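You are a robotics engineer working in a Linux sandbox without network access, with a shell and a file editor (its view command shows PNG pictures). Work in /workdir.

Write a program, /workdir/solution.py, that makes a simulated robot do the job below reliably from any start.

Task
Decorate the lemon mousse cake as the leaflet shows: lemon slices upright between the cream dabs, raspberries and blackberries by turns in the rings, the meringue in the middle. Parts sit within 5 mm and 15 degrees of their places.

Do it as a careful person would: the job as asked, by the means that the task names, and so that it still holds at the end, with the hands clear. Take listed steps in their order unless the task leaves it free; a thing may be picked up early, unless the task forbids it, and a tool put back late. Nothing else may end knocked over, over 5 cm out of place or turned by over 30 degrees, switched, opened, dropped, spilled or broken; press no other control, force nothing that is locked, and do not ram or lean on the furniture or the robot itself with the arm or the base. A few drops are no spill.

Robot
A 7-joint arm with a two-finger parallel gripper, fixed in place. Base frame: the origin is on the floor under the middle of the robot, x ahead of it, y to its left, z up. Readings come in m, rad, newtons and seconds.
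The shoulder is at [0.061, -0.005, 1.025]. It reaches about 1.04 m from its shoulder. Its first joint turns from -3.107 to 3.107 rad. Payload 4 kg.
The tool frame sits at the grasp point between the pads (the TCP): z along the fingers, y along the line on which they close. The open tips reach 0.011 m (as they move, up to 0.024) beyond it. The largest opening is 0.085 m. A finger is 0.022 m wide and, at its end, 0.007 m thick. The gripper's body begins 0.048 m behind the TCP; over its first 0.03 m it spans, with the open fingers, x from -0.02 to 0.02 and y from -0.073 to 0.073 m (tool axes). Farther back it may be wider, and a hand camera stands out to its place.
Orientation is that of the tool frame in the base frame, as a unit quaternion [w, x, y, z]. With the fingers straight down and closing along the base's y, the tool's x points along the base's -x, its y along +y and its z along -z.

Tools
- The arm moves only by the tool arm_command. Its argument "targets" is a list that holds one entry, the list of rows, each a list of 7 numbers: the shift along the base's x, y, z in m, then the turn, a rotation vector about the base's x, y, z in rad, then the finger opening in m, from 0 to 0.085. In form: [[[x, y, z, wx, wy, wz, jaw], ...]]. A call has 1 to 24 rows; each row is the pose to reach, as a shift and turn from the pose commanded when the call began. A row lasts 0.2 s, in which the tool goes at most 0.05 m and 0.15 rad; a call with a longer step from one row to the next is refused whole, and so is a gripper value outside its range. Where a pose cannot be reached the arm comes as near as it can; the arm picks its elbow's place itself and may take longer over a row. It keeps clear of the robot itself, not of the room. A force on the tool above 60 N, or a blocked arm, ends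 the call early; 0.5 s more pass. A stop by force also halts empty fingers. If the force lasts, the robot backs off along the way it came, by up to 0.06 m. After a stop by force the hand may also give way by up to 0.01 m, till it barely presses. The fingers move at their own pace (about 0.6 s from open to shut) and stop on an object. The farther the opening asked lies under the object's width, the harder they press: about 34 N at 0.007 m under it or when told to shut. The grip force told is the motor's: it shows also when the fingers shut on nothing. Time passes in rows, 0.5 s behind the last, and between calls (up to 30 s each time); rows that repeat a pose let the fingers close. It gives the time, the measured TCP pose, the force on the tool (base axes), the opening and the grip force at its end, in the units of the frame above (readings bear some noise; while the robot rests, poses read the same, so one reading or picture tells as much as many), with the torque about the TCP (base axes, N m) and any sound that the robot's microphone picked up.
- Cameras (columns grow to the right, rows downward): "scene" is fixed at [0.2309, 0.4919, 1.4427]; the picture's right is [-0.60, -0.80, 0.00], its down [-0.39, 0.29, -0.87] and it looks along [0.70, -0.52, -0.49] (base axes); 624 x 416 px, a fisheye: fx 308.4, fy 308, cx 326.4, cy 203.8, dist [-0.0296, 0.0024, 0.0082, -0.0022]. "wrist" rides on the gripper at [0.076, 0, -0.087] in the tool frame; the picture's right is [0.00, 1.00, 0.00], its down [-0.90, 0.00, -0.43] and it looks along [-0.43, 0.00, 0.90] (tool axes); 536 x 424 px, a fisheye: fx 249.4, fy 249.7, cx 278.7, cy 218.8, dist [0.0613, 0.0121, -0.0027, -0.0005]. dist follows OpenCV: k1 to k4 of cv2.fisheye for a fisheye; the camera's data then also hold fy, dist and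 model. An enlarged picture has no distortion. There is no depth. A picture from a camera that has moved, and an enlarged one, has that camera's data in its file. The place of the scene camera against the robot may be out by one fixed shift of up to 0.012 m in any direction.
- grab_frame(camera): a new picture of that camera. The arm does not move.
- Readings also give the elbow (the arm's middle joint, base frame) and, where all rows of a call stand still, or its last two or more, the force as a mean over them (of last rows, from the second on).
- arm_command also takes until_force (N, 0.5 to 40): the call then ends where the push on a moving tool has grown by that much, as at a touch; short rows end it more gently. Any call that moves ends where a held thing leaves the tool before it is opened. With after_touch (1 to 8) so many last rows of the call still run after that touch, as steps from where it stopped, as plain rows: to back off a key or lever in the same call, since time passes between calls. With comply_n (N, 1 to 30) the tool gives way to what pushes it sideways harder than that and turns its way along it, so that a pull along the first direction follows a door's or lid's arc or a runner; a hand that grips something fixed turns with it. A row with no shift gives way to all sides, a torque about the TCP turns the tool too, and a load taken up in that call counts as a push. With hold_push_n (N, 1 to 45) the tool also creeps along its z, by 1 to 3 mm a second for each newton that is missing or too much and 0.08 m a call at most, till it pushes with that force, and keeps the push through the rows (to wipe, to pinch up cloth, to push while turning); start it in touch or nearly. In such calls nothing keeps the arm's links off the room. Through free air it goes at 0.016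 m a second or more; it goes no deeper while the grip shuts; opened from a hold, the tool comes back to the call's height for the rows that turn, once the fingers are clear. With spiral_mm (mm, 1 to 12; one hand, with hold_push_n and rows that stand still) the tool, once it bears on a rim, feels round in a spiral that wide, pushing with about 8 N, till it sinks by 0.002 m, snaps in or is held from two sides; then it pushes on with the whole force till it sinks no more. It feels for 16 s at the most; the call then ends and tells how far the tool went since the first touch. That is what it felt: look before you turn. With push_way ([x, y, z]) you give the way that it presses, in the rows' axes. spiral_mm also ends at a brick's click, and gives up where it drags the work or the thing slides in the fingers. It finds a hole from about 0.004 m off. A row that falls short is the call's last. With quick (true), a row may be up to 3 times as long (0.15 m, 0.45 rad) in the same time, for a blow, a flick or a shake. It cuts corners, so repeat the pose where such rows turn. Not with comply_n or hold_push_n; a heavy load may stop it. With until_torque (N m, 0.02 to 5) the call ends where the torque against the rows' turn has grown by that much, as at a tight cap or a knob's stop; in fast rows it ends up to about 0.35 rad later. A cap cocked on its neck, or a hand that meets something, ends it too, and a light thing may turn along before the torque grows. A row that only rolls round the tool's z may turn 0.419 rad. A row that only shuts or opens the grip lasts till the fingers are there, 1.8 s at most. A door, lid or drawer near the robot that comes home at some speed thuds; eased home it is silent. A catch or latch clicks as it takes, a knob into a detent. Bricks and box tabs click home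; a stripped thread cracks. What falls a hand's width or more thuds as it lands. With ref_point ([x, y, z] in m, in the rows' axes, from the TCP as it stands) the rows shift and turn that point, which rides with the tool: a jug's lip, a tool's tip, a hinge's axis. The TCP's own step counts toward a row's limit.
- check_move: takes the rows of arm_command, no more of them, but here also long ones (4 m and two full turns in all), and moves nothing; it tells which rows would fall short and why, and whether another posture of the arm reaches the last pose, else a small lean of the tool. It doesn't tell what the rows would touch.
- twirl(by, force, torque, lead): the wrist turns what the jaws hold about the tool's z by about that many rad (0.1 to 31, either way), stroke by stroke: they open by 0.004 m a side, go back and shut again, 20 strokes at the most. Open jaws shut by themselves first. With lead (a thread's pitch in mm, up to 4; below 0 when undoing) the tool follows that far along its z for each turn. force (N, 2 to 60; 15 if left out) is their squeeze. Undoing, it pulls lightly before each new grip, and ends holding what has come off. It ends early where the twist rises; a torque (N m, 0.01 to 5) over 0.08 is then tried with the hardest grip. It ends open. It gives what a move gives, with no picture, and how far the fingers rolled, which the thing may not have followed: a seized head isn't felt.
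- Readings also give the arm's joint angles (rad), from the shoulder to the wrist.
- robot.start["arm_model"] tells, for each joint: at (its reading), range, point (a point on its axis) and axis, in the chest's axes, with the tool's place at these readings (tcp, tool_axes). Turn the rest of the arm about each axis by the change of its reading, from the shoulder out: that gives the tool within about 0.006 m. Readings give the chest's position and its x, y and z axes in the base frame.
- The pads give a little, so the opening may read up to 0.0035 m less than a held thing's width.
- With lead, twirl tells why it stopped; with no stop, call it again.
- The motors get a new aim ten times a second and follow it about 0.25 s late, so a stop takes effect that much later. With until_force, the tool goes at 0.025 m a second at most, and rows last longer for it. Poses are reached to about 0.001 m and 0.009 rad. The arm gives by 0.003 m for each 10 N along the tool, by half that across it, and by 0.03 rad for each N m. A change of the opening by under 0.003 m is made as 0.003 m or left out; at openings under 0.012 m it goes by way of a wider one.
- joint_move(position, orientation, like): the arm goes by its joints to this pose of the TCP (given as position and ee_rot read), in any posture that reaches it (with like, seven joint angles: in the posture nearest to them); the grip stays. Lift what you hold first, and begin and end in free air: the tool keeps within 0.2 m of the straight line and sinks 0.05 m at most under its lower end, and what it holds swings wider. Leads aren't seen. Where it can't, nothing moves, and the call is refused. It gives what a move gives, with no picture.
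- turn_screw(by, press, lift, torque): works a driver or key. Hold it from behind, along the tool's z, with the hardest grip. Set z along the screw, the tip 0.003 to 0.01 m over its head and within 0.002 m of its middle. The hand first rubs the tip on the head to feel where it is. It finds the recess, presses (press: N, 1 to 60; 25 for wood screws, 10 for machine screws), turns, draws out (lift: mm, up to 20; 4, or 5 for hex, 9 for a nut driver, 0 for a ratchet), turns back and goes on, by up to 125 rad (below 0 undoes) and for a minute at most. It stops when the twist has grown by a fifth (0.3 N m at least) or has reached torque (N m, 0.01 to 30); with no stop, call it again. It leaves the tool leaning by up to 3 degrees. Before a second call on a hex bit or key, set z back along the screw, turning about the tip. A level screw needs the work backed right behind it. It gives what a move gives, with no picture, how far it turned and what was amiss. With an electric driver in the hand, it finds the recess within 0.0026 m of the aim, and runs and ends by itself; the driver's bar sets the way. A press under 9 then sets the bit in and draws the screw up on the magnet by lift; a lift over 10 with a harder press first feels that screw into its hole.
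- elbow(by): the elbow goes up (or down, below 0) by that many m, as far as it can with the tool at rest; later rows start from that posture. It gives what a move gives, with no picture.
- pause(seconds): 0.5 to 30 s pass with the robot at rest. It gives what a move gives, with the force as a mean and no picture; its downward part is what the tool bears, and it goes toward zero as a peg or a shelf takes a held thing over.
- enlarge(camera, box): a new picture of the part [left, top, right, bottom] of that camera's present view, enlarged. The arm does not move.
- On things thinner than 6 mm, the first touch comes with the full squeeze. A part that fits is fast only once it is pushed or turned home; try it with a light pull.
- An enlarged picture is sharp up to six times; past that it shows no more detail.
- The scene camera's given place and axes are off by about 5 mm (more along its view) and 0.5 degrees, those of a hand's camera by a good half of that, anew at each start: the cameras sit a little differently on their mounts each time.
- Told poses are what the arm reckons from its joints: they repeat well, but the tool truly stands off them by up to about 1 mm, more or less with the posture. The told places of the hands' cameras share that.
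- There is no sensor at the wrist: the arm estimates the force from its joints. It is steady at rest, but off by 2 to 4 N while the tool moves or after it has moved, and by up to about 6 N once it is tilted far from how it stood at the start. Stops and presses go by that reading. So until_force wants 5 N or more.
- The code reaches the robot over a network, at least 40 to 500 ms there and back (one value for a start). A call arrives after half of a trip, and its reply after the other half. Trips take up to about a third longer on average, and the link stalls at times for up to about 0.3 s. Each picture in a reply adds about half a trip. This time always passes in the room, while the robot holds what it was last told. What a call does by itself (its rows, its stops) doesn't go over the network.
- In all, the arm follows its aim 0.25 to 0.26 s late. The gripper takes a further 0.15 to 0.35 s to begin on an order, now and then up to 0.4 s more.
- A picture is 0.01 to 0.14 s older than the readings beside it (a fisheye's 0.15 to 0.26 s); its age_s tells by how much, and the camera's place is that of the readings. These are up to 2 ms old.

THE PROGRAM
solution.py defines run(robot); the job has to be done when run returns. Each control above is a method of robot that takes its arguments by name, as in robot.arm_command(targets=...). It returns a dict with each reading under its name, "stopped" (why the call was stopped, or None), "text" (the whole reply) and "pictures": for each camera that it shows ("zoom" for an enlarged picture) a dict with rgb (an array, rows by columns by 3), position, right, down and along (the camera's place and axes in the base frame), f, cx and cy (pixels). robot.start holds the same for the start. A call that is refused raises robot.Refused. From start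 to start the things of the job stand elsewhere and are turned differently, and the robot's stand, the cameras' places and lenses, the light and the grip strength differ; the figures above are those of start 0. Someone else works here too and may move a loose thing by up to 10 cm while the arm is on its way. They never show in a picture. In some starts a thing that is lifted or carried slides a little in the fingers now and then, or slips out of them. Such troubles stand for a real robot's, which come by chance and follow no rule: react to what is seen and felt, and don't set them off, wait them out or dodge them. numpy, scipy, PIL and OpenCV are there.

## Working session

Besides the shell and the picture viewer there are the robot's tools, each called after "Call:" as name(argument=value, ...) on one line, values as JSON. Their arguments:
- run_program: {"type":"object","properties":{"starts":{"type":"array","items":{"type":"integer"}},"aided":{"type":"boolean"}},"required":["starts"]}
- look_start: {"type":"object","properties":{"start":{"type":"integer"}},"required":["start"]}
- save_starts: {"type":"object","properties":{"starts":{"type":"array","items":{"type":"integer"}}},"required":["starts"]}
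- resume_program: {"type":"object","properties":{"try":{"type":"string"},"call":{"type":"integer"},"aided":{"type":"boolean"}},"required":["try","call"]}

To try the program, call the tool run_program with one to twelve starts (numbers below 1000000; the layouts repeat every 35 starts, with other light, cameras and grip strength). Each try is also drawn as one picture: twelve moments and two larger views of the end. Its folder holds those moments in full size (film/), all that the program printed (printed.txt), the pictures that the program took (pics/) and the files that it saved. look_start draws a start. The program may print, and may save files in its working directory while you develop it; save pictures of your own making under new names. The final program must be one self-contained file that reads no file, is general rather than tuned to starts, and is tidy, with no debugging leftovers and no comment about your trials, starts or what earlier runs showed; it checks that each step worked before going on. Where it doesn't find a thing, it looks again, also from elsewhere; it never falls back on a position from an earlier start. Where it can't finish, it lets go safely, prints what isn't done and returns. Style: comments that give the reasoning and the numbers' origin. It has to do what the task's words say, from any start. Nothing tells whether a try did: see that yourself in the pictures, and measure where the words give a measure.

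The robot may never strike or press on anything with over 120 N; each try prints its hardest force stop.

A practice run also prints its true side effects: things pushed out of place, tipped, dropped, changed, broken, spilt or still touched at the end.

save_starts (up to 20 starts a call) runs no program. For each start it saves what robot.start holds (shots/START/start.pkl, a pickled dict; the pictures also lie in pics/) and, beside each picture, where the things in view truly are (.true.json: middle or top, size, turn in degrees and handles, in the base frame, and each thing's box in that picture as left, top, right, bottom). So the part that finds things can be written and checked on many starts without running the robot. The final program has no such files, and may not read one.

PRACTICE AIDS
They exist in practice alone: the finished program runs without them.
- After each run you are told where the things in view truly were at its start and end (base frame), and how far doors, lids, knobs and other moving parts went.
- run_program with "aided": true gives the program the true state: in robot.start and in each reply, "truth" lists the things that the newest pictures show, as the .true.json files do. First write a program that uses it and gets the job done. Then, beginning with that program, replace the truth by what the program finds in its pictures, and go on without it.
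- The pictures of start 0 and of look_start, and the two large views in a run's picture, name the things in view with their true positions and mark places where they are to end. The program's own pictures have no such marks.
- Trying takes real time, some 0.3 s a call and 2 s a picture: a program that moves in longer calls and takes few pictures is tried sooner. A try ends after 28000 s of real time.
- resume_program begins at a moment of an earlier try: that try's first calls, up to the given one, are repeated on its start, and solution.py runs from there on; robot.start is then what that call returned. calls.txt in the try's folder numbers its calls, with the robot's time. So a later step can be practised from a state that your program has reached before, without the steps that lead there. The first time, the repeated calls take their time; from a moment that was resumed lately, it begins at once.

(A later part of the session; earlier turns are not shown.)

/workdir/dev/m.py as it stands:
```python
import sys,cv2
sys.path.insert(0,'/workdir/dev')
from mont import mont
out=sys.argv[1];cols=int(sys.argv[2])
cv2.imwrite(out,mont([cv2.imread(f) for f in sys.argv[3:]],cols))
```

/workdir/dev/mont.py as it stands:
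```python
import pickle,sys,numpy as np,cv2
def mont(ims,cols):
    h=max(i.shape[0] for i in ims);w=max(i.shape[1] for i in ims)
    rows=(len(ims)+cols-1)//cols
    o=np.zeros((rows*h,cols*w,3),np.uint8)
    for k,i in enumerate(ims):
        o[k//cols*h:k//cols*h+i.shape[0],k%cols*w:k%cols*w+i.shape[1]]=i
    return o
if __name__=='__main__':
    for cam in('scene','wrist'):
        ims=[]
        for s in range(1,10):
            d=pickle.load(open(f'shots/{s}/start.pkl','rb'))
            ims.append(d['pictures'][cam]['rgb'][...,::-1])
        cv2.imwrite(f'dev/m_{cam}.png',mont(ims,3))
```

View /workdir/dev/a.png

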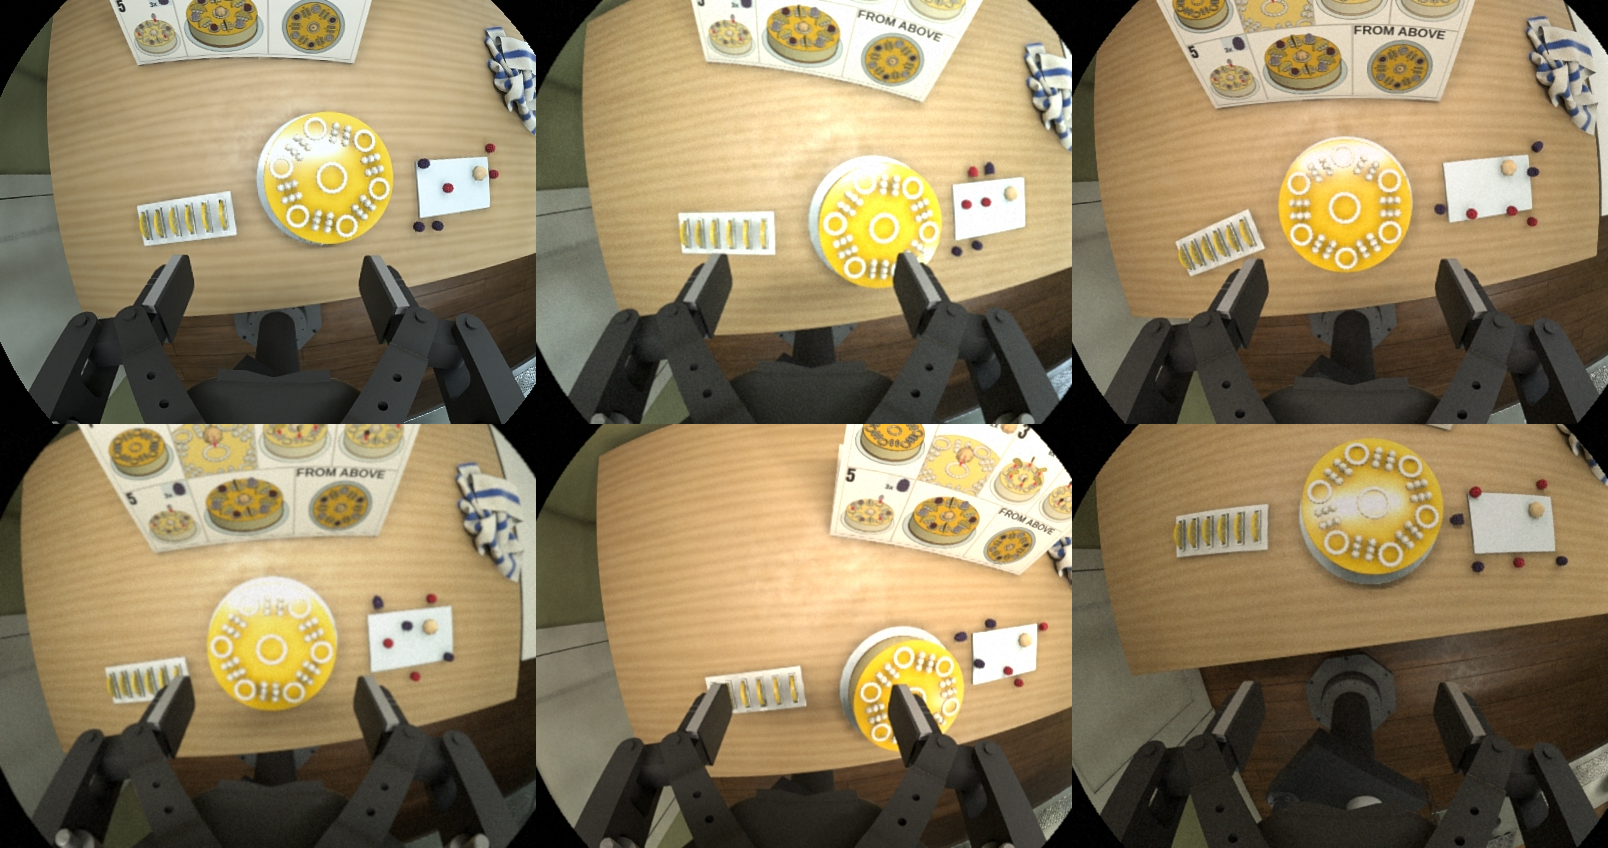

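View /workdir/dev/b.png

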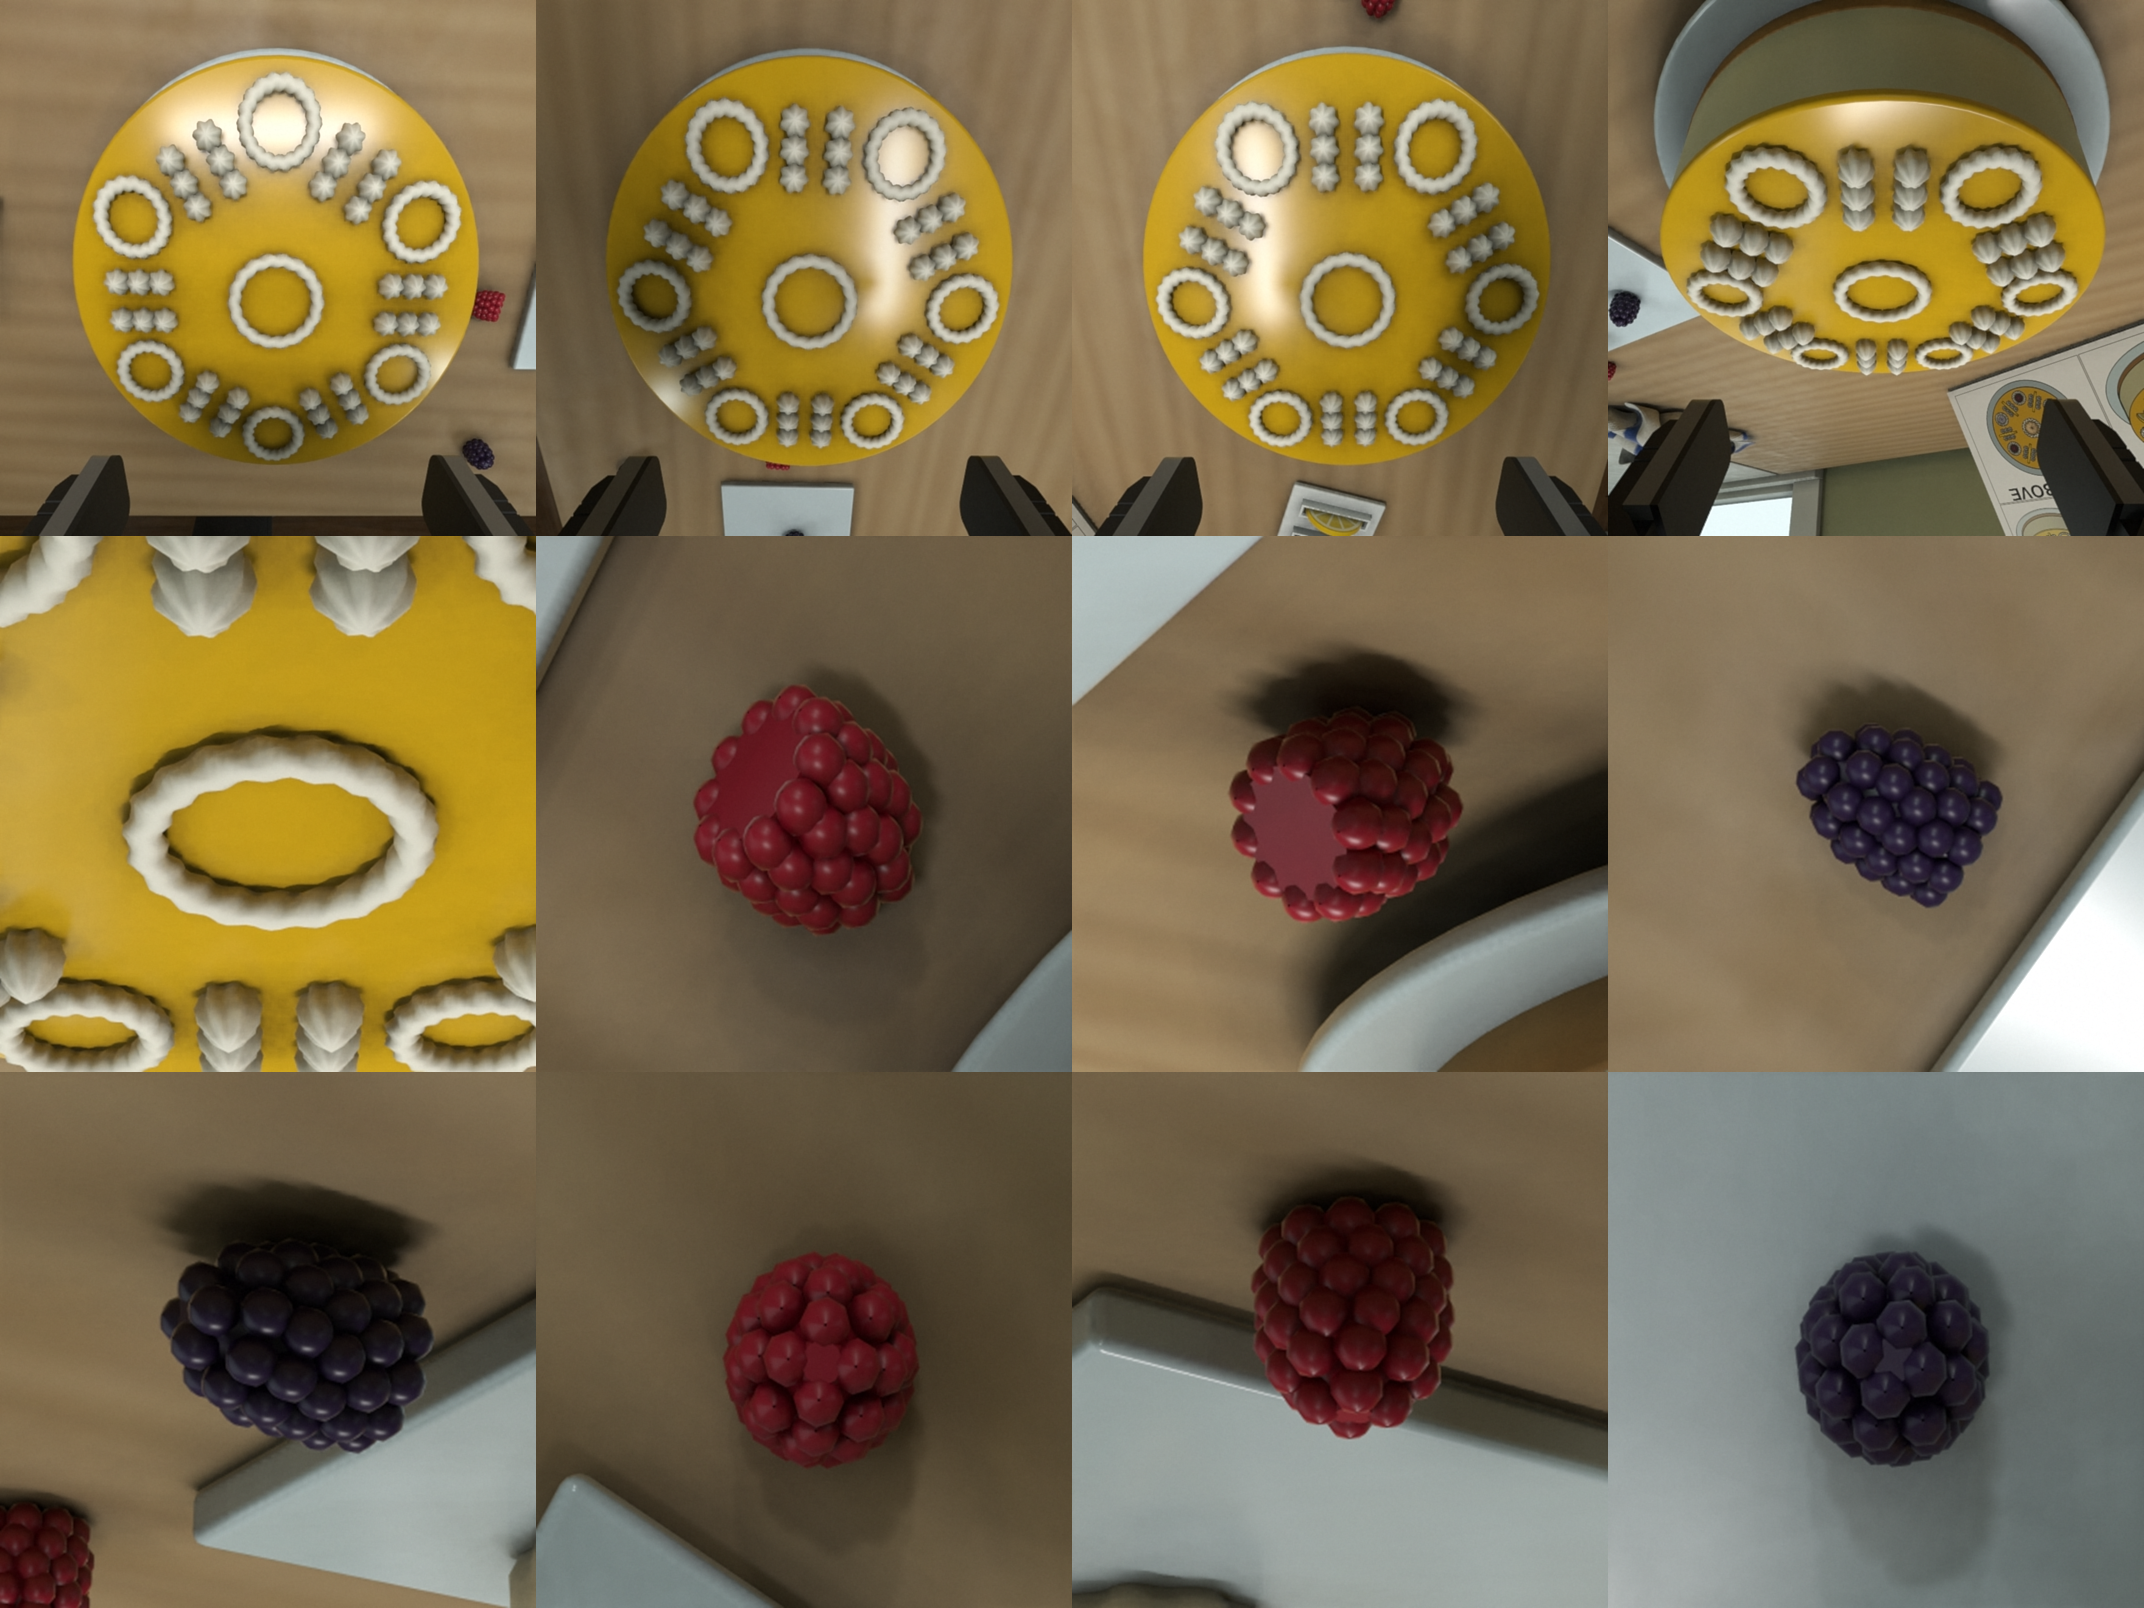

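```bash
cd /workdir; cd runs/009_start2/pics; python /workdir/dev/m.py /workdir/dev/a.png 4 009_zoom.png 014_zoom.png 016_zoom.png 023_zoom.png 028_zoom.png 030_zoom.png 036_zoom.png 040_zoom.png 125_zoom.png 129_zoom.png 132_zoom.png 168_zoom.png; python - <<'E'
import cv2
a=cv2.imread('/workdir/dev/a.png'); cv2.imwrite('/workdir/dev/a.png',cv2.resize(a,None,fx=.75,fy=.75,interpolation=cv2.INTER_AREA))
E
```

```text
(no output)
```

View /workdir/dev/a.png

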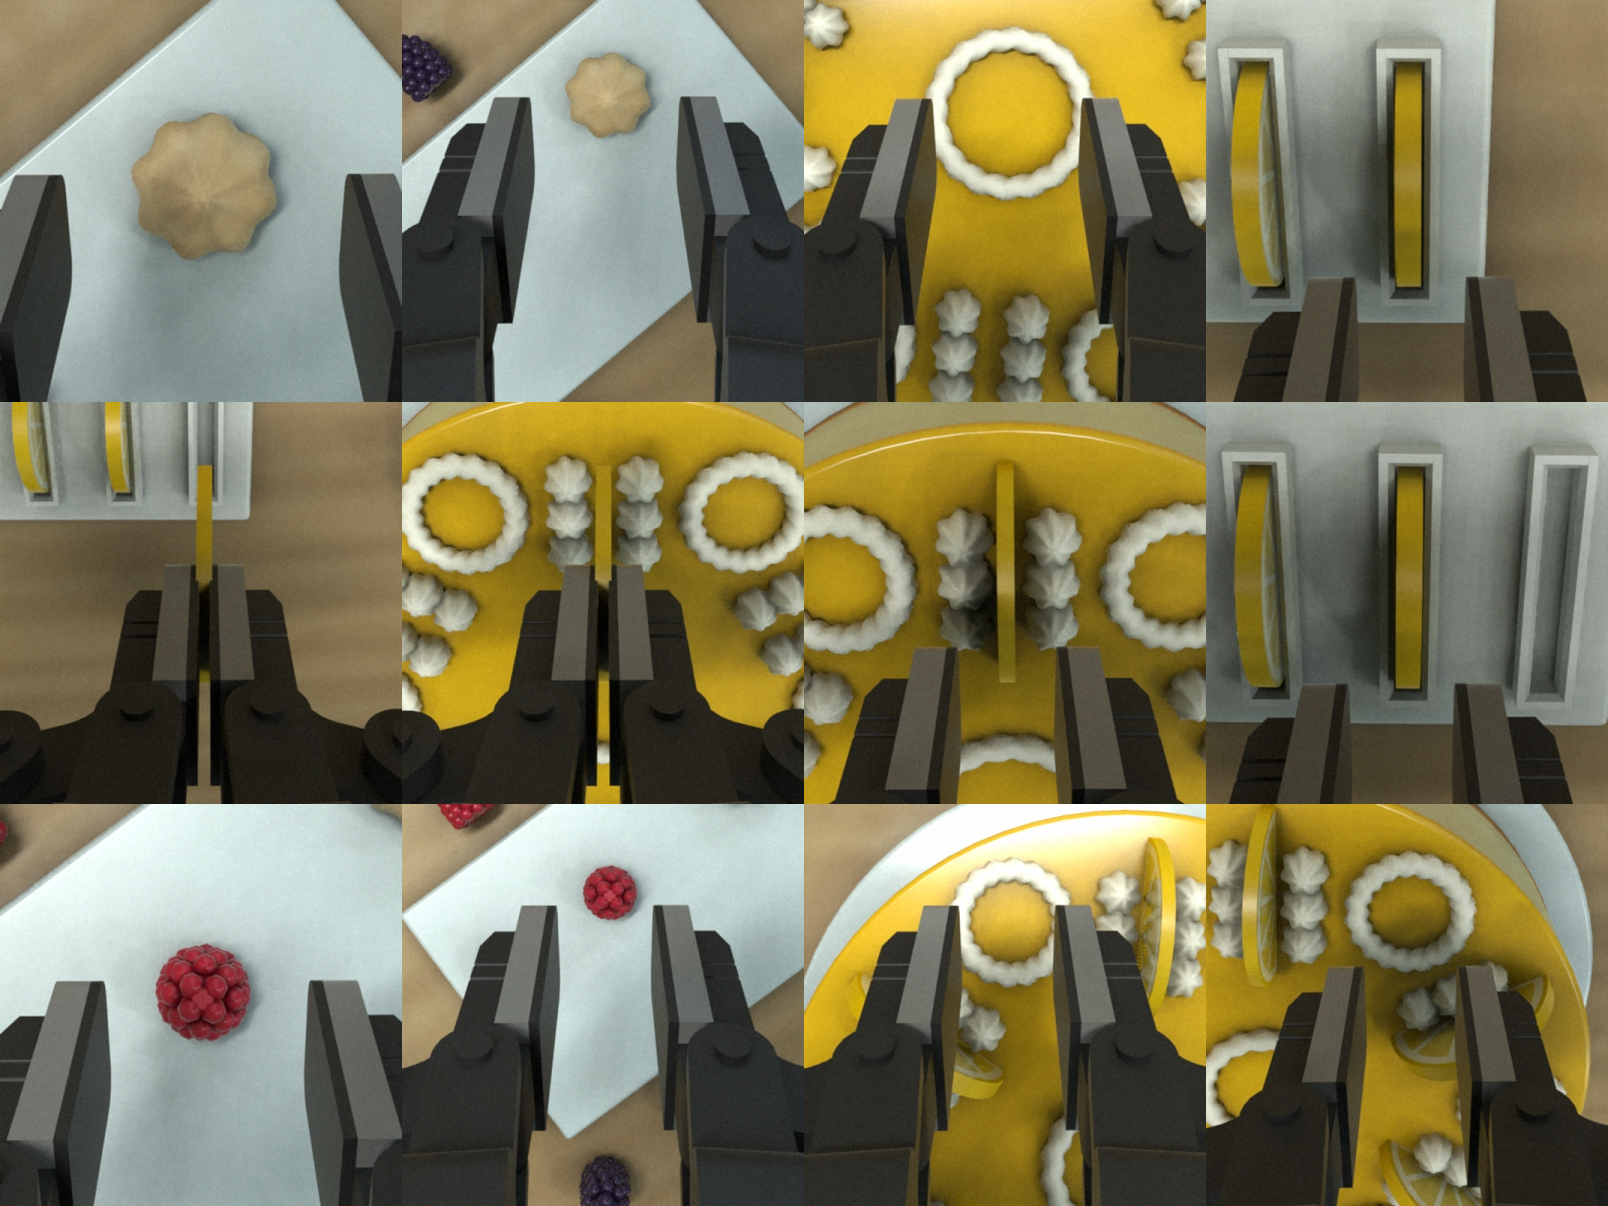

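```bash
mkdir -p /workdir/dev/src; cd /workdir/dev/src; cat > 10_base.py <<'E'
from dataclasses import dataclass, replace
from functools import cached_property, lru_cache

import cv2
import numpy as np
from scipy import ndimage
from scipy.spatial.transform import Rotation

UP = np.array([0.0, 0.0, 1.0])


class Trouble(Exception):
    """A step did not go as planned; the job looks again and tries anew."""


def unit(v):
    return v / np.linalg.norm(v, axis=-1, keepdims=True)


def wrap(angle):
    return (angle + np.pi) % (2 * np.pi) - np.pi


def level(angle):
    """The level unit vector(s) with this heading."""
    return np.stack([np.cos(angle), np.sin(angle), np.zeros_like(angle, float)], -1)


def heading(v):
    return np.arctan2(v[..., 1], v[..., 0])


def gap(a, b):
    """The distance of two points as seen from above."""
    return np.linalg.norm((a - b)[..., :2], axis=-1)


def angle_between(a, b):
    return np.arccos(np.clip(a @ b, -1, 1))


def turn(rotvec):
    return Rotation.from_rotvec(rotvec).as_matrix()


def rotvec(matrix):
    return Rotation.from_matrix(matrix).as_rotvec()


def around(count):
    return np.arange(count) * 2 * np.pi / count


def tool_axes(psi, pitch=0.0):
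    """Fingers down, camera towards heading psi; pitch swings the tips towards the camera."""
    ahead = level(psi)
    x = np.cos(pitch) * ahead + np.sin(pitch) * UP
    z = np.sin(pitch) * ahead - np.cos(pitch) * UP
    return np.column_stack([x, np.cross(z, x), z])


@dataclass
class Pose:
    p: np.ndarray
    R: np.ndarray

    def __call__(self, points):
        return points @ self.R.T + self.p

    def __mul__(self, other):
        return Pose(self(other.p), self.R @ other.R)

    def inverse(self):
        return Pose(-self.R.T @ self.p, self.R.T)

    def shifted(self, by):
        return Pose(self.p + by, self.R)

    def nudged(self, step):
        """Shifted by step[:3] and turned about its own origin by step[3:]."""
        return Pose(self.p + step[:3], turn(step[3:]) @ self.R)


E
cat > 20_arm.py <<'E'
# ------------------------------------------------------------------ hand and arm

OPEN = 0.085


def tip_depth(opening):
    """How far the tips reach beyond the TCP: 11 mm open, 24 mm shut, on a 57.5 mm link's arc."""
    return np.sqrt(0.0575 ** 2 - (opening / 2 - 0.0057) ** 2) - 0.033


def box_points(low, high, spacing):
    """Points all over the faces of a box."""
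    ticks = [np.linspace(a, b, 2 + int((b - a) / spacing)) for a, b in zip(low, high)]
    grid = np.stack(np.meshgrid(*ticks), -1).reshape(-1, 3)
    return grid[(np.isclose(grid, low) | np.isclose(grid, high)).any(1)]


def hand_boxes(opening):
    """The hand as boxes (low corner, high corner, point spacing) in the tool frame.

    Fingers and knuckles follow the robot's description and the hand camera's picture;
    the bulk behind them is given about 5 mm more than it has.
    """
    tip, half = tip_depth(opening), opening / 2
    boxes = []
    for x, outer, z0, z1, spacing in ((0.011, 0.0075, 0.038, 0.0, 0.005),
                                      (0.011, 0.014, 0.038, 0.005, 0.007),
                                      (0.015, 0.031, 0.066, 0.033, 0.011)):
        boxes.append(((-x, half, tip - z0), (x, half + outer, tip - z1), spacing))
        boxes.append(((-x, -half - outer, tip - z0), (x, -half, tip - z1), spacing))
    return boxes + [((-0.023, -0.076, -0.090), (0.023, 0.076, -0.038), 0.015),   # knuckles
                    ((-0.047, -0.047, -0.330), (0.047, 0.047, -0.090), 0.030),   # body, wrist
                    ((-0.058, -0.021, -0.129), (-0.033, 0.021, -0.081), 0.020),  # plug
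                    ((0.058, -0.022, -0.122), (0.103, 0.022, -0.076), 0.015),    # camera
                    ((0.035, -0.049, -0.179), (0.082, 0.049, -0.136), 0.020)]    # its mount


@lru_cache
def hand_points(opening):
    return np.vstack([box_points(*box) for box in hand_boxes(opening)])


class Arm:
    """Moves the tool and knows where the arm reaches."""

    def __init__(self, robot):
        self.robot = robot
        self.read(robot.start)
        self.opening = min(self.width, OPEN)
        model = robot.start["arm_model"]
        joints = np.array(model["point"])
        self.shoulder = joints[1] + robot.start["chest position"]
        self.upper_arm = np.linalg.norm(joints[3] - joints[1])
        self.forearm = np.linalg.norm(joints[5] - joints[3])
        self.hand = np.linalg.norm(model["tcp"] - joints[5])
        # 8 mm short of the stretched arm leaves the elbow bent by 0.3 rad.
        self.reach = self.upper_arm + self.forearm - 0.008

    def read(self, reply):
        w, x, y, z = reply["ee_rot"]
        self.pose = Pose(np.array(reply["position"], float),
                         Rotation.from_quat([x, y, z, w]).as_matrix())
        self.width, self.squeeze = reply["grip_width"], reply["grip_force"]
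        self.roll = reply["joint angles"][6]

    def wrist(self, pose):
        """The wrist's place as seen from the shoulder."""
        return pose.p - self.hand * pose.R[:, 2] - self.shoulder

    def joints(self, pose):
        """Elbow bend and the three wrist angles, with the elbow straight above the arm's line."""
        a, b, wrist = self.upper_arm, self.forearm, self.wrist(pose)
        elbow = np.arccos(np.clip((wrist @ wrist - a * a - b * b) / (2 * a * b), -1, 1))
        slope = (np.arctan2(np.hypot(*wrist[:2]), wrist[2]) + elbow
                 - np.arctan2(b * np.sin(elbow), a + b * np.cos(elbow)))
        out = level(heading(wrist))
        forearm = np.sin(slope) * out + np.cos(slope) * UP
        x, y, z = pose.R.T
        hinge = unit(np.cross(forearm, z) + 1e-9)
        return (elbow, angle_between(hinge, np.cross(UP, out)), angle_between(forearm, z),
                np.arctan2(x @ hinge, -y @ hinge))

    def strain(self, pose):
        """0 for an easy posture, growing towards the joints' ends, infinite if out of reach.

        The bounds keep 0.15 to 0.35 rad from the ends in arm_model and from the straight wrist.
        """
        if np.linalg.norm(self.wrist(pose)) > self.reach:
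            return np.inf
        elbow, twist, bend, roll = self.joints(pose)
        if elbow > 2.35 or twist > 1.6 or not 0.35 < bend < 1.88 or abs(roll) > 2.7:
            return np.inf
        return (max(0, 0.6 - elbow) + max(0, 0.7 - bend) + max(0, bend - 1.65)
                + max(0, abs(roll) - 2.0) + 0.05 * abs(roll))

    def lean_and_heading(self, pose, roll):
        """Splits a tool's turn into a lean and a heading, unwound as the last joint is."""
        across = np.cross(-UP, pose.R[:, 2])
        lean = across * angle_between(-UP, pose.R[:, 2]) / max(np.linalg.norm(across), 1e-9)
        near = heading(self.wrist(pose)) + roll
        return np.r_[lean, near + wrap(heading(turn(-lean) @ pose.R[:, 0]) - near)]

    def path(self, goal, height=None, step=0.04):
        """Poses one row apart up to goal: straight, or by way of that height of the TCP."""
        start = self.lean_and_heading(self.pose, self.roll)
        end = self.lean_and_heading(goal, self.joints(goal)[3])
        corners = [np.r_[self.pose.p, start], np.r_[goal.p, end]]
        if height is not None:
            corners[1:1] = [np.r_[c[:2], max(c[2], height), c[3:]] for c in corners]
        poses = []
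        for a, b in zip(corners, corners[1:]):
            rows = max(np.linalg.norm((b - a)[:3]) / step, np.linalg.norm((b - a)[3:]) / 0.12)
            for c in np.linspace(a, b, int(np.ceil(rows)) + 1)[1:]:
                poses.append(self.drawn_in(Pose(c[:3], turn(c[3:6]) @ tool_axes(c[6]))))
        return poses[:-1] + [goal]

    def drawn_in(self, pose):
        """The pose, drawn level towards the shoulder as far as the arm's length demands."""
        wrist = self.wrist(pose)
        excess = np.hypot(*wrist[:2]) - np.sqrt(max(self.reach ** 2 - wrist[2] ** 2, 0))
        return pose.shifted(-max(excess, 0) * level(heading(wrist)))

    def command(self, rows):
        try:
            reply = self.robot.arm_command(targets=[[[float(v) for v in row] for row in rows]])
        except self.robot.Refused as refusal:
            raise Trouble(f"a move was refused: {refusal}")
        self.read(reply)
        if reply["stopped"]:
            raise Trouble(f"a move was stopped: {reply['stopped']}")

    def follow(self, poses, opening=None):
        """Runs through the poses and lets the arm settle for two rows at the last."""
        if opening is not None:
            self.opening = opening
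        poses = poses + poses[-1:] * 2
        for first in range(0, len(poses), 24):
            batch = poses[first:first + 24]
            self.command([[*(pose.p - self.pose.p), *rotvec(pose.R @ self.pose.R.T), self.opening]
                          for pose in batch])
            if max(self.miss(batch[-1])) > 8:
                raise Trouble("the arm fell short of its pose")

    def miss(self, pose):
        """How far the tool is off this pose, in mm and in hundredths of a radian."""
        return (1000 * np.linalg.norm(pose.p - self.pose.p),
                100 * np.linalg.norm(rotvec(pose.R @ self.pose.R.T)))

    def move(self, goal, step=0.04, opening=None):
        self.follow(self.path(goal, step=step), opening)

    def jaws(self, opening):
        self.opening = opening
        self.command([[0, 0, 0, 0, 0, 0, opening]])


E
cat > 30_view.py <<'E'
# ------------------------------------------------------------------ pictures

class View:
    """One picture of the hand camera, with the geometry to measure in it."""

    def __init__(self, picture, camera, opening):
        self.rgb = np.asarray(picture["rgb"], np.float32)
        self.camera, self.opening = camera, opening
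        told = Pose(np.array(picture["position"], float), Rotation.from_matrix(
            np.column_stack([picture[k] for k in ("right", "down", "along")])).as_matrix())
        self.tool = told * camera.told_mount.inverse()
        self.focal = np.array([picture["f"], picture.get("fy", picture["f"])], float)
        self.centre = np.array([picture["cx"], picture["cy"]], float)
        self.size = np.array(self.rgb.shape[1::-1])
        self.bend = None
        if picture.get("model") == "fisheye":
            theta = np.linspace(0, 1.6, 801)
            self.bend = theta, theta * np.polyval([*picture["dist"][::-1], 1], theta ** 2)

    @property
    def eye(self):
        return self.tool * self.camera.mount

    def project(self, points):
        v = self.eye.inverse()(points)
        if self.bend is None:
            return v[..., :2] / np.maximum(v[..., 2:], 1e-3) * self.focal + self.centre
        off = np.maximum(np.linalg.norm(v[..., :2], axis=-1, keepdims=True), 1e-9)
        radius = np.interp(np.arctan2(off, v[..., 2:]), *self.bend)
        return v[..., :2] / off * radius * self.focal + self.centre

    def rays(self, pixels):
        v = (pixels - self.centre) / self.focal
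        radius = np.maximum(np.linalg.norm(v, axis=-1, keepdims=True), 1e-9)
        theta = np.arctan(radius) if self.bend is None else np.interp(radius, *self.bend[::-1])
        return np.concatenate([v / radius * np.sin(theta), np.cos(theta)], -1) @ self.eye.R.T

    def on_level(self, pixels, z):
        """Where the pixels' rays come down to height z."""
        rays = self.rays(pixels)
        return self.eye.p + rays * (z - self.eye.p[2]) / np.minimum(rays[..., 2:], -1e-3)

    def scale(self, point):
        """Pixels for each metre at that point."""
        step = 0.001 * self.eye.R[:, 0]
        return np.linalg.norm(self.project(point + step) - self.project(point)) / 0.001

    @staticmethod
    def sample(image, pixels):
        """The image's values at these pixels, 0 outside it."""
        grid = np.asarray(pixels, np.float32)
        rows = grid.reshape(-1, *grid.shape[-2:]) if grid.ndim > 1 else grid.reshape(1, 1, 2)
        values = cv2.remap(image, rows, None, cv2.INTER_LINEAR)
        return values.reshape(grid.shape[:-1] + image.shape[2:])

    @cached_property
    def free(self):
        """1 where the picture shows the room: not the hand, not the fisheye's black corners."""
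        mask = np.ones(self.rgb.shape[:2], np.uint8)
        for box in hand_boxes(self.opening)[:7]:
            pixels = self.project(self.tool(box_points(*box)))
            cv2.fillConvexPoly(mask, cv2.convexHull(np.int32(pixels.round())), 0)
        if self.bend is not None:
            v, u = np.indices(mask.shape)
            mask[np.hypot(u - self.centre[0], v - self.centre[1]) > 1.12 * self.focal[0]] = 0
        return cv2.erode(mask, np.ones((5, 5)), borderValue=0).astype(np.float32)

    def shows(self, points):
        return self.sample(self.free, self.project(points)) > 0.99

    @cached_property
    def log(self):
        """Logarithms of red, green and blue: their differences hardly change with the light."""
        return np.log(cv2.GaussianBlur(self.rgb, (0, 0), 0.7) + 8)

    @cached_property
    def yellow(self):
        """About 0.8 on glaze and rind, 0.3 on wood, 0.1 on cream, 0 on white things."""
        return 1 - np.exp(np.minimum(self.log[..., 2] - self.log[..., 1], 0))

    @cached_property
    def warm(self):
        """Red over blue: about 0.5 on wood and on the meringue, 0 on white things."""
        return self.log[..., 0] - self.log[..., 2]

    @cached_property
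    def purple(self):
        """Lack of green: 0.4 and more on both kinds of berry, about 0 or less on all else."""
        return (self.log[..., 0] + self.log[..., 2]) / 2 - self.log[..., 1]


class Camera:
    """The hand camera. Its true mount differs from the told one and is measured at the start."""

    def __init__(self, robot, arm):
        self.robot, self.arm = robot, arm
        self.lens = robot.start["pictures"]["wrist"]
        axes = np.column_stack([self.lens[k] for k in ("right", "down", "along")])
        self.told_mount = arm.pose.inverse() * Pose(np.array(self.lens["position"], float),
                                                    Rotation.from_matrix(axes).as_matrix())
        self.mount = self.told_mount

    def frame(self):
        picture = self.robot.grab_frame(camera="wrist")["pictures"]["wrist"]
        return View(picture, self, self.arm.width)

    def zoom(self, point, radius):
        """An enlarged picture of what lies within radius of the point."""
        lens = View(self.lens, self, self.arm.width)
        lens.tool = self.arm.pose
        pixels = lens.project(point + radius * np.vstack([lens.eye.R.T[:2], -lens.eye.R.T[:2]]))
        half = min(np.ptp(pixels, axis=0).max(), lens.size.min()) / 2
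        middle = np.clip(lens.project(point), half, lens.size - half)
        box = [int(v) for v in (*(middle - half), *(middle + half))]
        picture = self.robot.enlarge(camera="wrist", box=box)["pictures"]["zoom"]
        return View(picture, self, self.arm.width)


E
cat > ../harness.py <<'E'

# ---- development harness (never part of the final file)
import pickle as _pk, time as _time, traceback as _tb
_LOG = []; _OUT = []
def say(*a):
    _OUT.append('[%s %.0f] ' % (_Rec.n, _Rec.clock) + ' '.join(str(np.round(x, 4)) if isinstance(x, (np.ndarray, float)) else str(x) for x in a))
class _Rec:
    n = 0; clock = 0; tag = ''; truth = {}
    def __init__(s, r):
        s._r = r; s.start = r.start; s.Refused = r.Refused
        _LOG.append(dict(call='start', n=0, reply={k: v for k, v in r.start.items()}))
    def __getattr__(s, name):
        f = getattr(s._r, name)
        def g(**kw):
            r = f(**kw); _Rec.n += 1; _Rec.clock = r.get('clock', _Rec.clock)
            if r.get('truth') is not None: _Rec.truth = r['truth']
            rr = dict(r)
            if rr.get('pictures'):
                rr['pictures'] = {k: {a: b for a, b in v.items() if a != 'rgb'} for k, v in r['pictures'].items()}
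            _LOG.append(dict(call=name, n=_Rec.n, kw=kw, reply=rr, tag=_Rec.tag))
            return r
        return g
_main = run
def run(robot):
    try: _main(_Rec(robot))
    except Exception: say(_tb.format_exc()); print(_tb.format_exc()[-600:])
    finally:
        _pk.dump(_LOG, open('log.pkl', 'wb')); open('out.txt', 'w').write('\n'.join(_OUT) + '\n')
E
cat > ../collect.py <<'E'
def run(robot):
    arm=Arm(robot); cam=Camera(robot,arm)
    def look(eye,psi,pitches=(0.45,0.3,0.15,0)):
        best=None
        for pt in pitches:
            R=tool_axes(psi,pt); pose=Pose(eye-R@cam.mount.p,R); s=arm.strain(pose)+0.3*abs(pt-0.45)
            if np.isfinite(s) and (best is None or s<best[0]): best=(s,pose)
        if best is None: say('no pose',eye); return False
        try: arm.follow(arm.path(best[1],0.92))
        except Trouble as e: say(e)
        say('miss',np.array(arm.miss(best[1])),'model',np.array(arm.joints(best[1])),_LOG[-1]['reply']['joint angles'])
        return True
    _Rec.tag='survey'
    look(0.58*level(0.65)+1.2*UP,0.65,(0.3,)); cam.frame(); th=_Rec.truth
    _Rec.tag='tips'; cam.zoom(arm.pose(np.array([0.005,0,0.005])),0.06)
    C=np.array([t for t in th if 'mousse' in t['name']][0]['centre']); C[2]=0.818; az=heading(C-arm.shoulder)
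    _Rec.tag='survey2'; look(C-0.03*level(az)+0.38*UP,az,(0.3,0.4,0.2)); cam.frame(); th=_Rec.truth
    C=np.array([t for t in th if 'mousse' in t['name']][0]['centre']); C[2]=0.818
    for dpsi,off,h,pts in((0,0,0.24,(0.45,0.3)),(1.4,0.03,0.24,(0.3,0.15,0.45)),(-1.4,0.03,0.24,(0.3,0.15,0.45)),(0,0.03,0.33,(0.3,0.45)),(-0.5,-0.07,0.22,(0.6,0.45))):
        if look(C+off*level(az+dpsi)+h*UP,az+dpsi,pts):
            _Rec.tag='cake'; cam.zoom(C,0.115)
            if dpsi==0 and off==0:
                _Rec.tag='cakeframe'; cam.frame()
                _Rec.tag='tips'; cam.zoom(arm.pose(np.array([0.005,0,0.005])),0.06)
                for w in(0.042,0.02,0.005):
                    arm.jaws(w); cam.zoom(arm.pose(np.array([0.005,0,0.012])),0.04)
                arm.jaws(OPEN)
    ns=0
    for t in th:
        P=np.array(t['centre']); n=t['name']
        if n=='lemon slice':
            ns+=1
            if ns not in(1,5): continue
        elif not(n.endswith('berry') or 'meringue' in n): continue
        a=heading(P-arm.shoulder); away=unit((P-C)*[1,1,0])
        for k,off in enumerate((-0.02*level(a),0.11*unit(away-level(a)))):
            if look(P*[1,1,0]+off+1.02*UP,a):
                _Rec.tag='part %s %d %s'%(n,k,list(P)); cam.zoom(P,0.075)
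                if k==1 and ns==0: _Rec.tag='partframe'; cam.frame()
E
cat > ../build.sh <<'E'
#!/bin/bash
# build.sh extra... : concatenates the sources, the extra files and the harness into solution.py
cd /workdir/dev; cat src/*.py "$@" harness.py > ../solution.py; python -c "import ast;ast.parse(open('/workdir/solution.py').read())"
E
chmod +x ../build.sh; ../build.sh collect.py; python -c "
import numpy as np
for w in (0.0854,0.042,0.02,0.005): print(0.011+np.sqrt(0.0575**2-(0.037-(0.0854-w)/2)**2)-0.044, np.sqrt(0.0575 ** 2 - (w / 2 - 0.0057) ** 2) - 0.033)"
```

```text
0.011014202253363636 0.011014202253363622
0.02242706919908359 0.022427069199083584
0.024338991968816476 0.024338991968816476
0.024410887469190026 0.024410887469190026
```

Call:
run_program(starts=[0,17,23,25], aided=true)

```text
start 0: the program ran to its end; ended at 79 s after 62 calls; force stops 0; side effects: none; picture: runs/012_start0/film.png
truly, at the start (base frame, m): lemon mousse cake middle [0.505, 0.387, 0.784], turned -46.0 degrees; lemon slice middle [0.375, 0.536, 0.76], turned -154.0 degrees; lemon slice middle [0.361, 0.564, 0.76], turned -154.0 degrees; lemon slice middle [0.347, 0.592, 0.76], turned -154.0 degrees; lemon slice middle [0.333, 0.62, 0.76], turned -154.0 degrees; lemon slice middle [0.32, 0.648, 0.76], turned -154.0 degrees; lemon slice middle [0.306, 0.675, 0.76], turned -154.0 degrees; raspberry middle [0.59, 0.274, 0.749], turned -100.0 degrees; blackberry middle [0.763, 0.095, 0.75], turned -134.0 degrees; raspberry middle [0.684, 0.079, 0.751], turned -63.0 degrees; blackberry middle [0.521, 0.175, 0.753], turned -17.0 degrees; blackberry middle [0.661, 0.223, 0.761], turned 16.0 degrees; toasted meringue middle [0.733, 0.175, 0.764], turned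 135.0 degrees
truly, at the end (base frame, m): lemon mousse cake middle [0.505, 0.387, 0.784], turned -46.0 degrees; lemon slice middle [0.375, 0.536, 0.76], turned -154.0 degrees; lemon slice middle [0.361, 0.564, 0.76], turned -154.0 degrees; lemon slice middle [0.347, 0.592, 0.76], turned -154.0 degrees; lemon slice middle [0.333, 0.62, 0.76], turned -154.0 degrees; lemon slice middle [0.32, 0.648, 0.76], turned -154.0 degrees; lemon slice middle [0.306, 0.675, 0.76], turned -154.0 degrees; raspberry middle [0.59, 0.274, 0.749], turned -100.0 degrees; blackberry middle [0.763, 0.095, 0.75], turned -134.0 degrees; raspberry middle [0.684, 0.079, 0.751], turned -63.0 degrees; blackberry middle [0.521, 0.175, 0.753], turned -17.0 degrees; raspberry middle [0.816, 0.168, 0.751], turned 141.0 degrees; blackberry middle [0.661, 0.223, 0.761], turned 16.0 degrees; toasted meringue middle [0.733, 0.175, 0.764], turned 135.0 degrees; china berry board middle [0.684, 0.189, 0.744], turned -45.0 degrees; striped tea towel middle [1.025, 0.205, 0.763], its own corners [[1.048, 0.182, 0.741], [1.061, 0.325, 0.749], [0.984, 0.242, 0.779], [0.978, 0.032, 0.741]], 21% lying open

start 17: the program ran to its end; ended at 73 s after 61 calls; force stops 0; side effects: none; picture: runs/012_start17/film.png
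truly, at the start (base frame, m): lemon mousse cake middle [0.476, 0.443, 0.784], turned 148.0 degrees; lemon slice middle [0.334, 0.558, 0.76], turned -142.0 degrees; lemon slice middle [0.315, 0.582, 0.76], turned -142.0 degrees; lemon slice middle [0.296, 0.607, 0.76], turned -142.0 degrees; lemon slice middle [0.277, 0.631, 0.76], turned -142.0 degrees; lemon slice middle [0.258, 0.655, 0.76], turned -142.0 degrees; lemon slice middle [0.239, 0.68, 0.76], turned -142.0 degrees; raspberry middle [0.697, 0.353, 0.75], turned 134.0 degrees; blackberry middle [0.576, 0.313, 0.75], turned -135.0 degrees; raspberry middle [0.793, 0.199, 0.75], turned 44.0 degrees; blackberry middle [0.677, 0.154, 0.753], turned 126.0 degrees; raspberry middle [0.799, 0.258, 0.751], turned -49.0 degrees; blackberry middle [0.663, 0.246, 0.761], turned 124.0 degrees; toasted meringue middle [0.733, 0.245, 0.764], turned 135.0 degrees; fruit slice rack middle [0.286, 0.619, 0.748], turned -52.0 degrees
truly, at the end (base frame, m): lemon mousse cake middle [0.476, 0.443, 0.784], turned 148.0 degrees; lemon slice middle [0.315, 0.582, 0.76], turned -142.0 degrees; lemon slice middle [0.296, 0.607, 0.76], turned -142.0 degrees; lemon slice middle [0.277, 0.631, 0.76], turned -142.0 degrees; raspberry middle [0.697, 0.353, 0.75], turned 134.0 degrees; blackberry middle [0.576, 0.313, 0.75], turned -135.0 degrees; raspberry middle [0.793, 0.199, 0.75], turned 44.0 degrees; blackberry middle [0.677, 0.154, 0.753], turned 126.0 degrees; raspberry middle [0.799, 0.258, 0.751], turned -49.0 degrees; blackberry middle [0.663, 0.246, 0.761], turned 124.0 degrees; toasted meringue middle [0.733, 0.245, 0.764], turned 135.0 degrees; china berry board middle [0.684, 0.26, 0.744], turned -45.0 degrees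; striped tea towel middle [1.025, 0.275, 0.763], its own corners [[1.048, 0.253, 0.741], [1.061, 0.396, 0.749], [0.984, 0.312, 0.779], [0.978, 0.103, 0.741]], 21% lying open

start 23: the program ran to its end; ended at 67 s after 61 calls; force stops 0; side effects: none; picture: runs/012_start23/film.png
truly, at the start (base frame, m): lemon mousse cake middle [0.476, 0.414, 0.784], turned -36.0 degrees; lemon slice middle [0.335, 0.565, 0.76], turned -125.0 degrees; lemon slice middle [0.31, 0.583, 0.76], turned -125.0 degrees; lemon slice middle [0.284, 0.6, 0.76], turned -125.0 degrees; lemon slice middle [0.259, 0.618, 0.76], turned -125.0 degrees; lemon slice middle [0.233, 0.636, 0.76], turned -125.0 degrees; lemon slice middle [0.208, 0.653, 0.76], turned -125.0 degrees; raspberry middle [0.724, 0.173, 0.758], turned -142.0 degrees; blackberry middle [0.54, 0.239, 0.754], turned -101.0 degrees; raspberry middle [0.585, 0.182, 0.751], turned 16.0 degrees; blackberry middle [0.66, 0.142, 0.761], turned -17.0 degrees; raspberry middle [0.695, 0.119, 0.751], turned 34.0 degrees; blackberry middle [0.655, 0.19, 0.761], turned 45.0 degrees; toasted meringue middle [0.691, 0.23, 0.764], turned 43.0 degrees; fruit slice rack middle [0.272, 0.609, 0.748], turned -35.0 degrees
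truly, at the end (base frame, m): lemon mousse cake middle [0.476, 0.414, 0.784], turned -36.0 degrees; lemon slice middle [0.335, 0.565, 0.76], turned -125.0 degrees; lemon slice middle [0.31, 0.583, 0.76], turned -125.0 degrees; lemon slice middle [0.284, 0.6, 0.76], turned -125.0 degrees; lemon slice middle [0.259, 0.618, 0.76], turned -125.0 degrees; lemon slice middle [0.233, 0.636, 0.76], turned -125.0 degrees; lemon slice middle [0.208, 0.653, 0.76], turned -125.0 degrees; raspberry middle [0.724, 0.173, 0.758], turned -142.0 degrees; blackberry middle [0.54, 0.239, 0.754], turned -101.0 degrees; raspberry middle [0.585, 0.182, 0.751], turned 16.0 degrees; blackberry middle [0.66, 0.142, 0.761], turned -17.0 degrees; raspberry middle [0.695, 0.119, 0.751], turned 34.0 degrees; blackberry middle [0.655, 0.19, 0.761], turned 45.0 degrees; toasted meringue middle [0.691, 0.23, 0.764], turned 43.0 degrees; china berry board middle [0.649, 0.225, 0.744], turned -45.0 degrees; striped tea towel middle [0.99, 0.24, 0.763], its own corners [[1.012, 0.218, 0.741], [1.025, 0.36, 0.749], [0.949, 0.277, 0.779], [0.942, 0.067, 0.741]], 21% lying open

start 25: the program ran to its end; ended at 94 s after 61 calls; force stops 0; side effects: none; picture: runs/012_start25/film.png
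truly, at the start (base frame, m): lemon mousse cake middle [0.544, 0.251, 0.784], turned -48.0 degrees; lemon slice middle [0.385, 0.33, 0.76], turned -145.0 degrees; lemon slice middle [0.368, 0.356, 0.76], turned -145.0 degrees; lemon slice middle [0.35, 0.381, 0.76], turned -145.0 degrees; lemon slice middle [0.333, 0.407, 0.76], turned -145.0 degrees; lemon slice middle [0.315, 0.432, 0.76], turned -145.0 degrees; lemon slice middle [0.297, 0.458, 0.76], turned -145.0 degrees; raspberry middle [0.824, -0.059, 0.749], turned 49.0 degrees; blackberry middle [0.703, 0.031, 0.761], turned 85.0 degrees; raspberry middle [0.723, -0.025, 0.759], turned 177.0 degrees; blackberry middle [0.587, 0.034, 0.753], turned -140.0 degrees; raspberry middle [0.902, -0.013, 0.751], turned 130.0 degrees; blackberry middle [0.654, -0.016, 0.753], turned -133.0 degrees; toasted meringue middle [0.769, -0.002, 0.764], turned 135.0 degrees; fruit slice rack middle [0.341, 0.394, 0.748], turned -55.0 degrees
truly, at the end (base frame, m): lemon mousse cake middle [0.544, 0.251, 0.784], turned -48.0 degrees; lemon slice middle [0.385, 0.33, 0.76], turned -145.0 degrees; lemon slice middle [0.368, 0.356, 0.76], turned -145.0 degrees; lemon slice middle [0.35, 0.381, 0.76], turned -145.0 degrees; lemon slice middle [0.333, 0.407, 0.76], turned -145.0 degrees; lemon slice middle [0.315, 0.432, 0.76], turned -145.0 degrees; lemon slice middle [0.297, 0.458, 0.76], turned -145.0 degrees; raspberry middle [0.824, -0.059, 0.749], turned 49.0 degrees; blackberry middle [0.703, 0.031, 0.761], turned 85.0 degrees; raspberry middle [0.723, -0.025, 0.759], turned 177.0 degrees; blackberry middle [0.587, 0.034, 0.753], turned -140.0 degrees; raspberry middle [0.902, -0.013, 0.751], turned 130.0 degrees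; blackberry middle [0.654, -0.016, 0.753], turned -133.0 degrees; toasted meringue middle [0.769, -0.002, 0.764], turned 135.0 degrees; china berry board middle [0.72, 0.013, 0.744], turned -45.0 degrees; striped tea towel middle [1.061, 0.028, 0.763], its own corners [[1.083, 0.006, 0.741], [1.096, 0.148, 0.749], [1.019, 0.065, 0.779], [1.013, -0.145, 0.741]], 21% lying open
```

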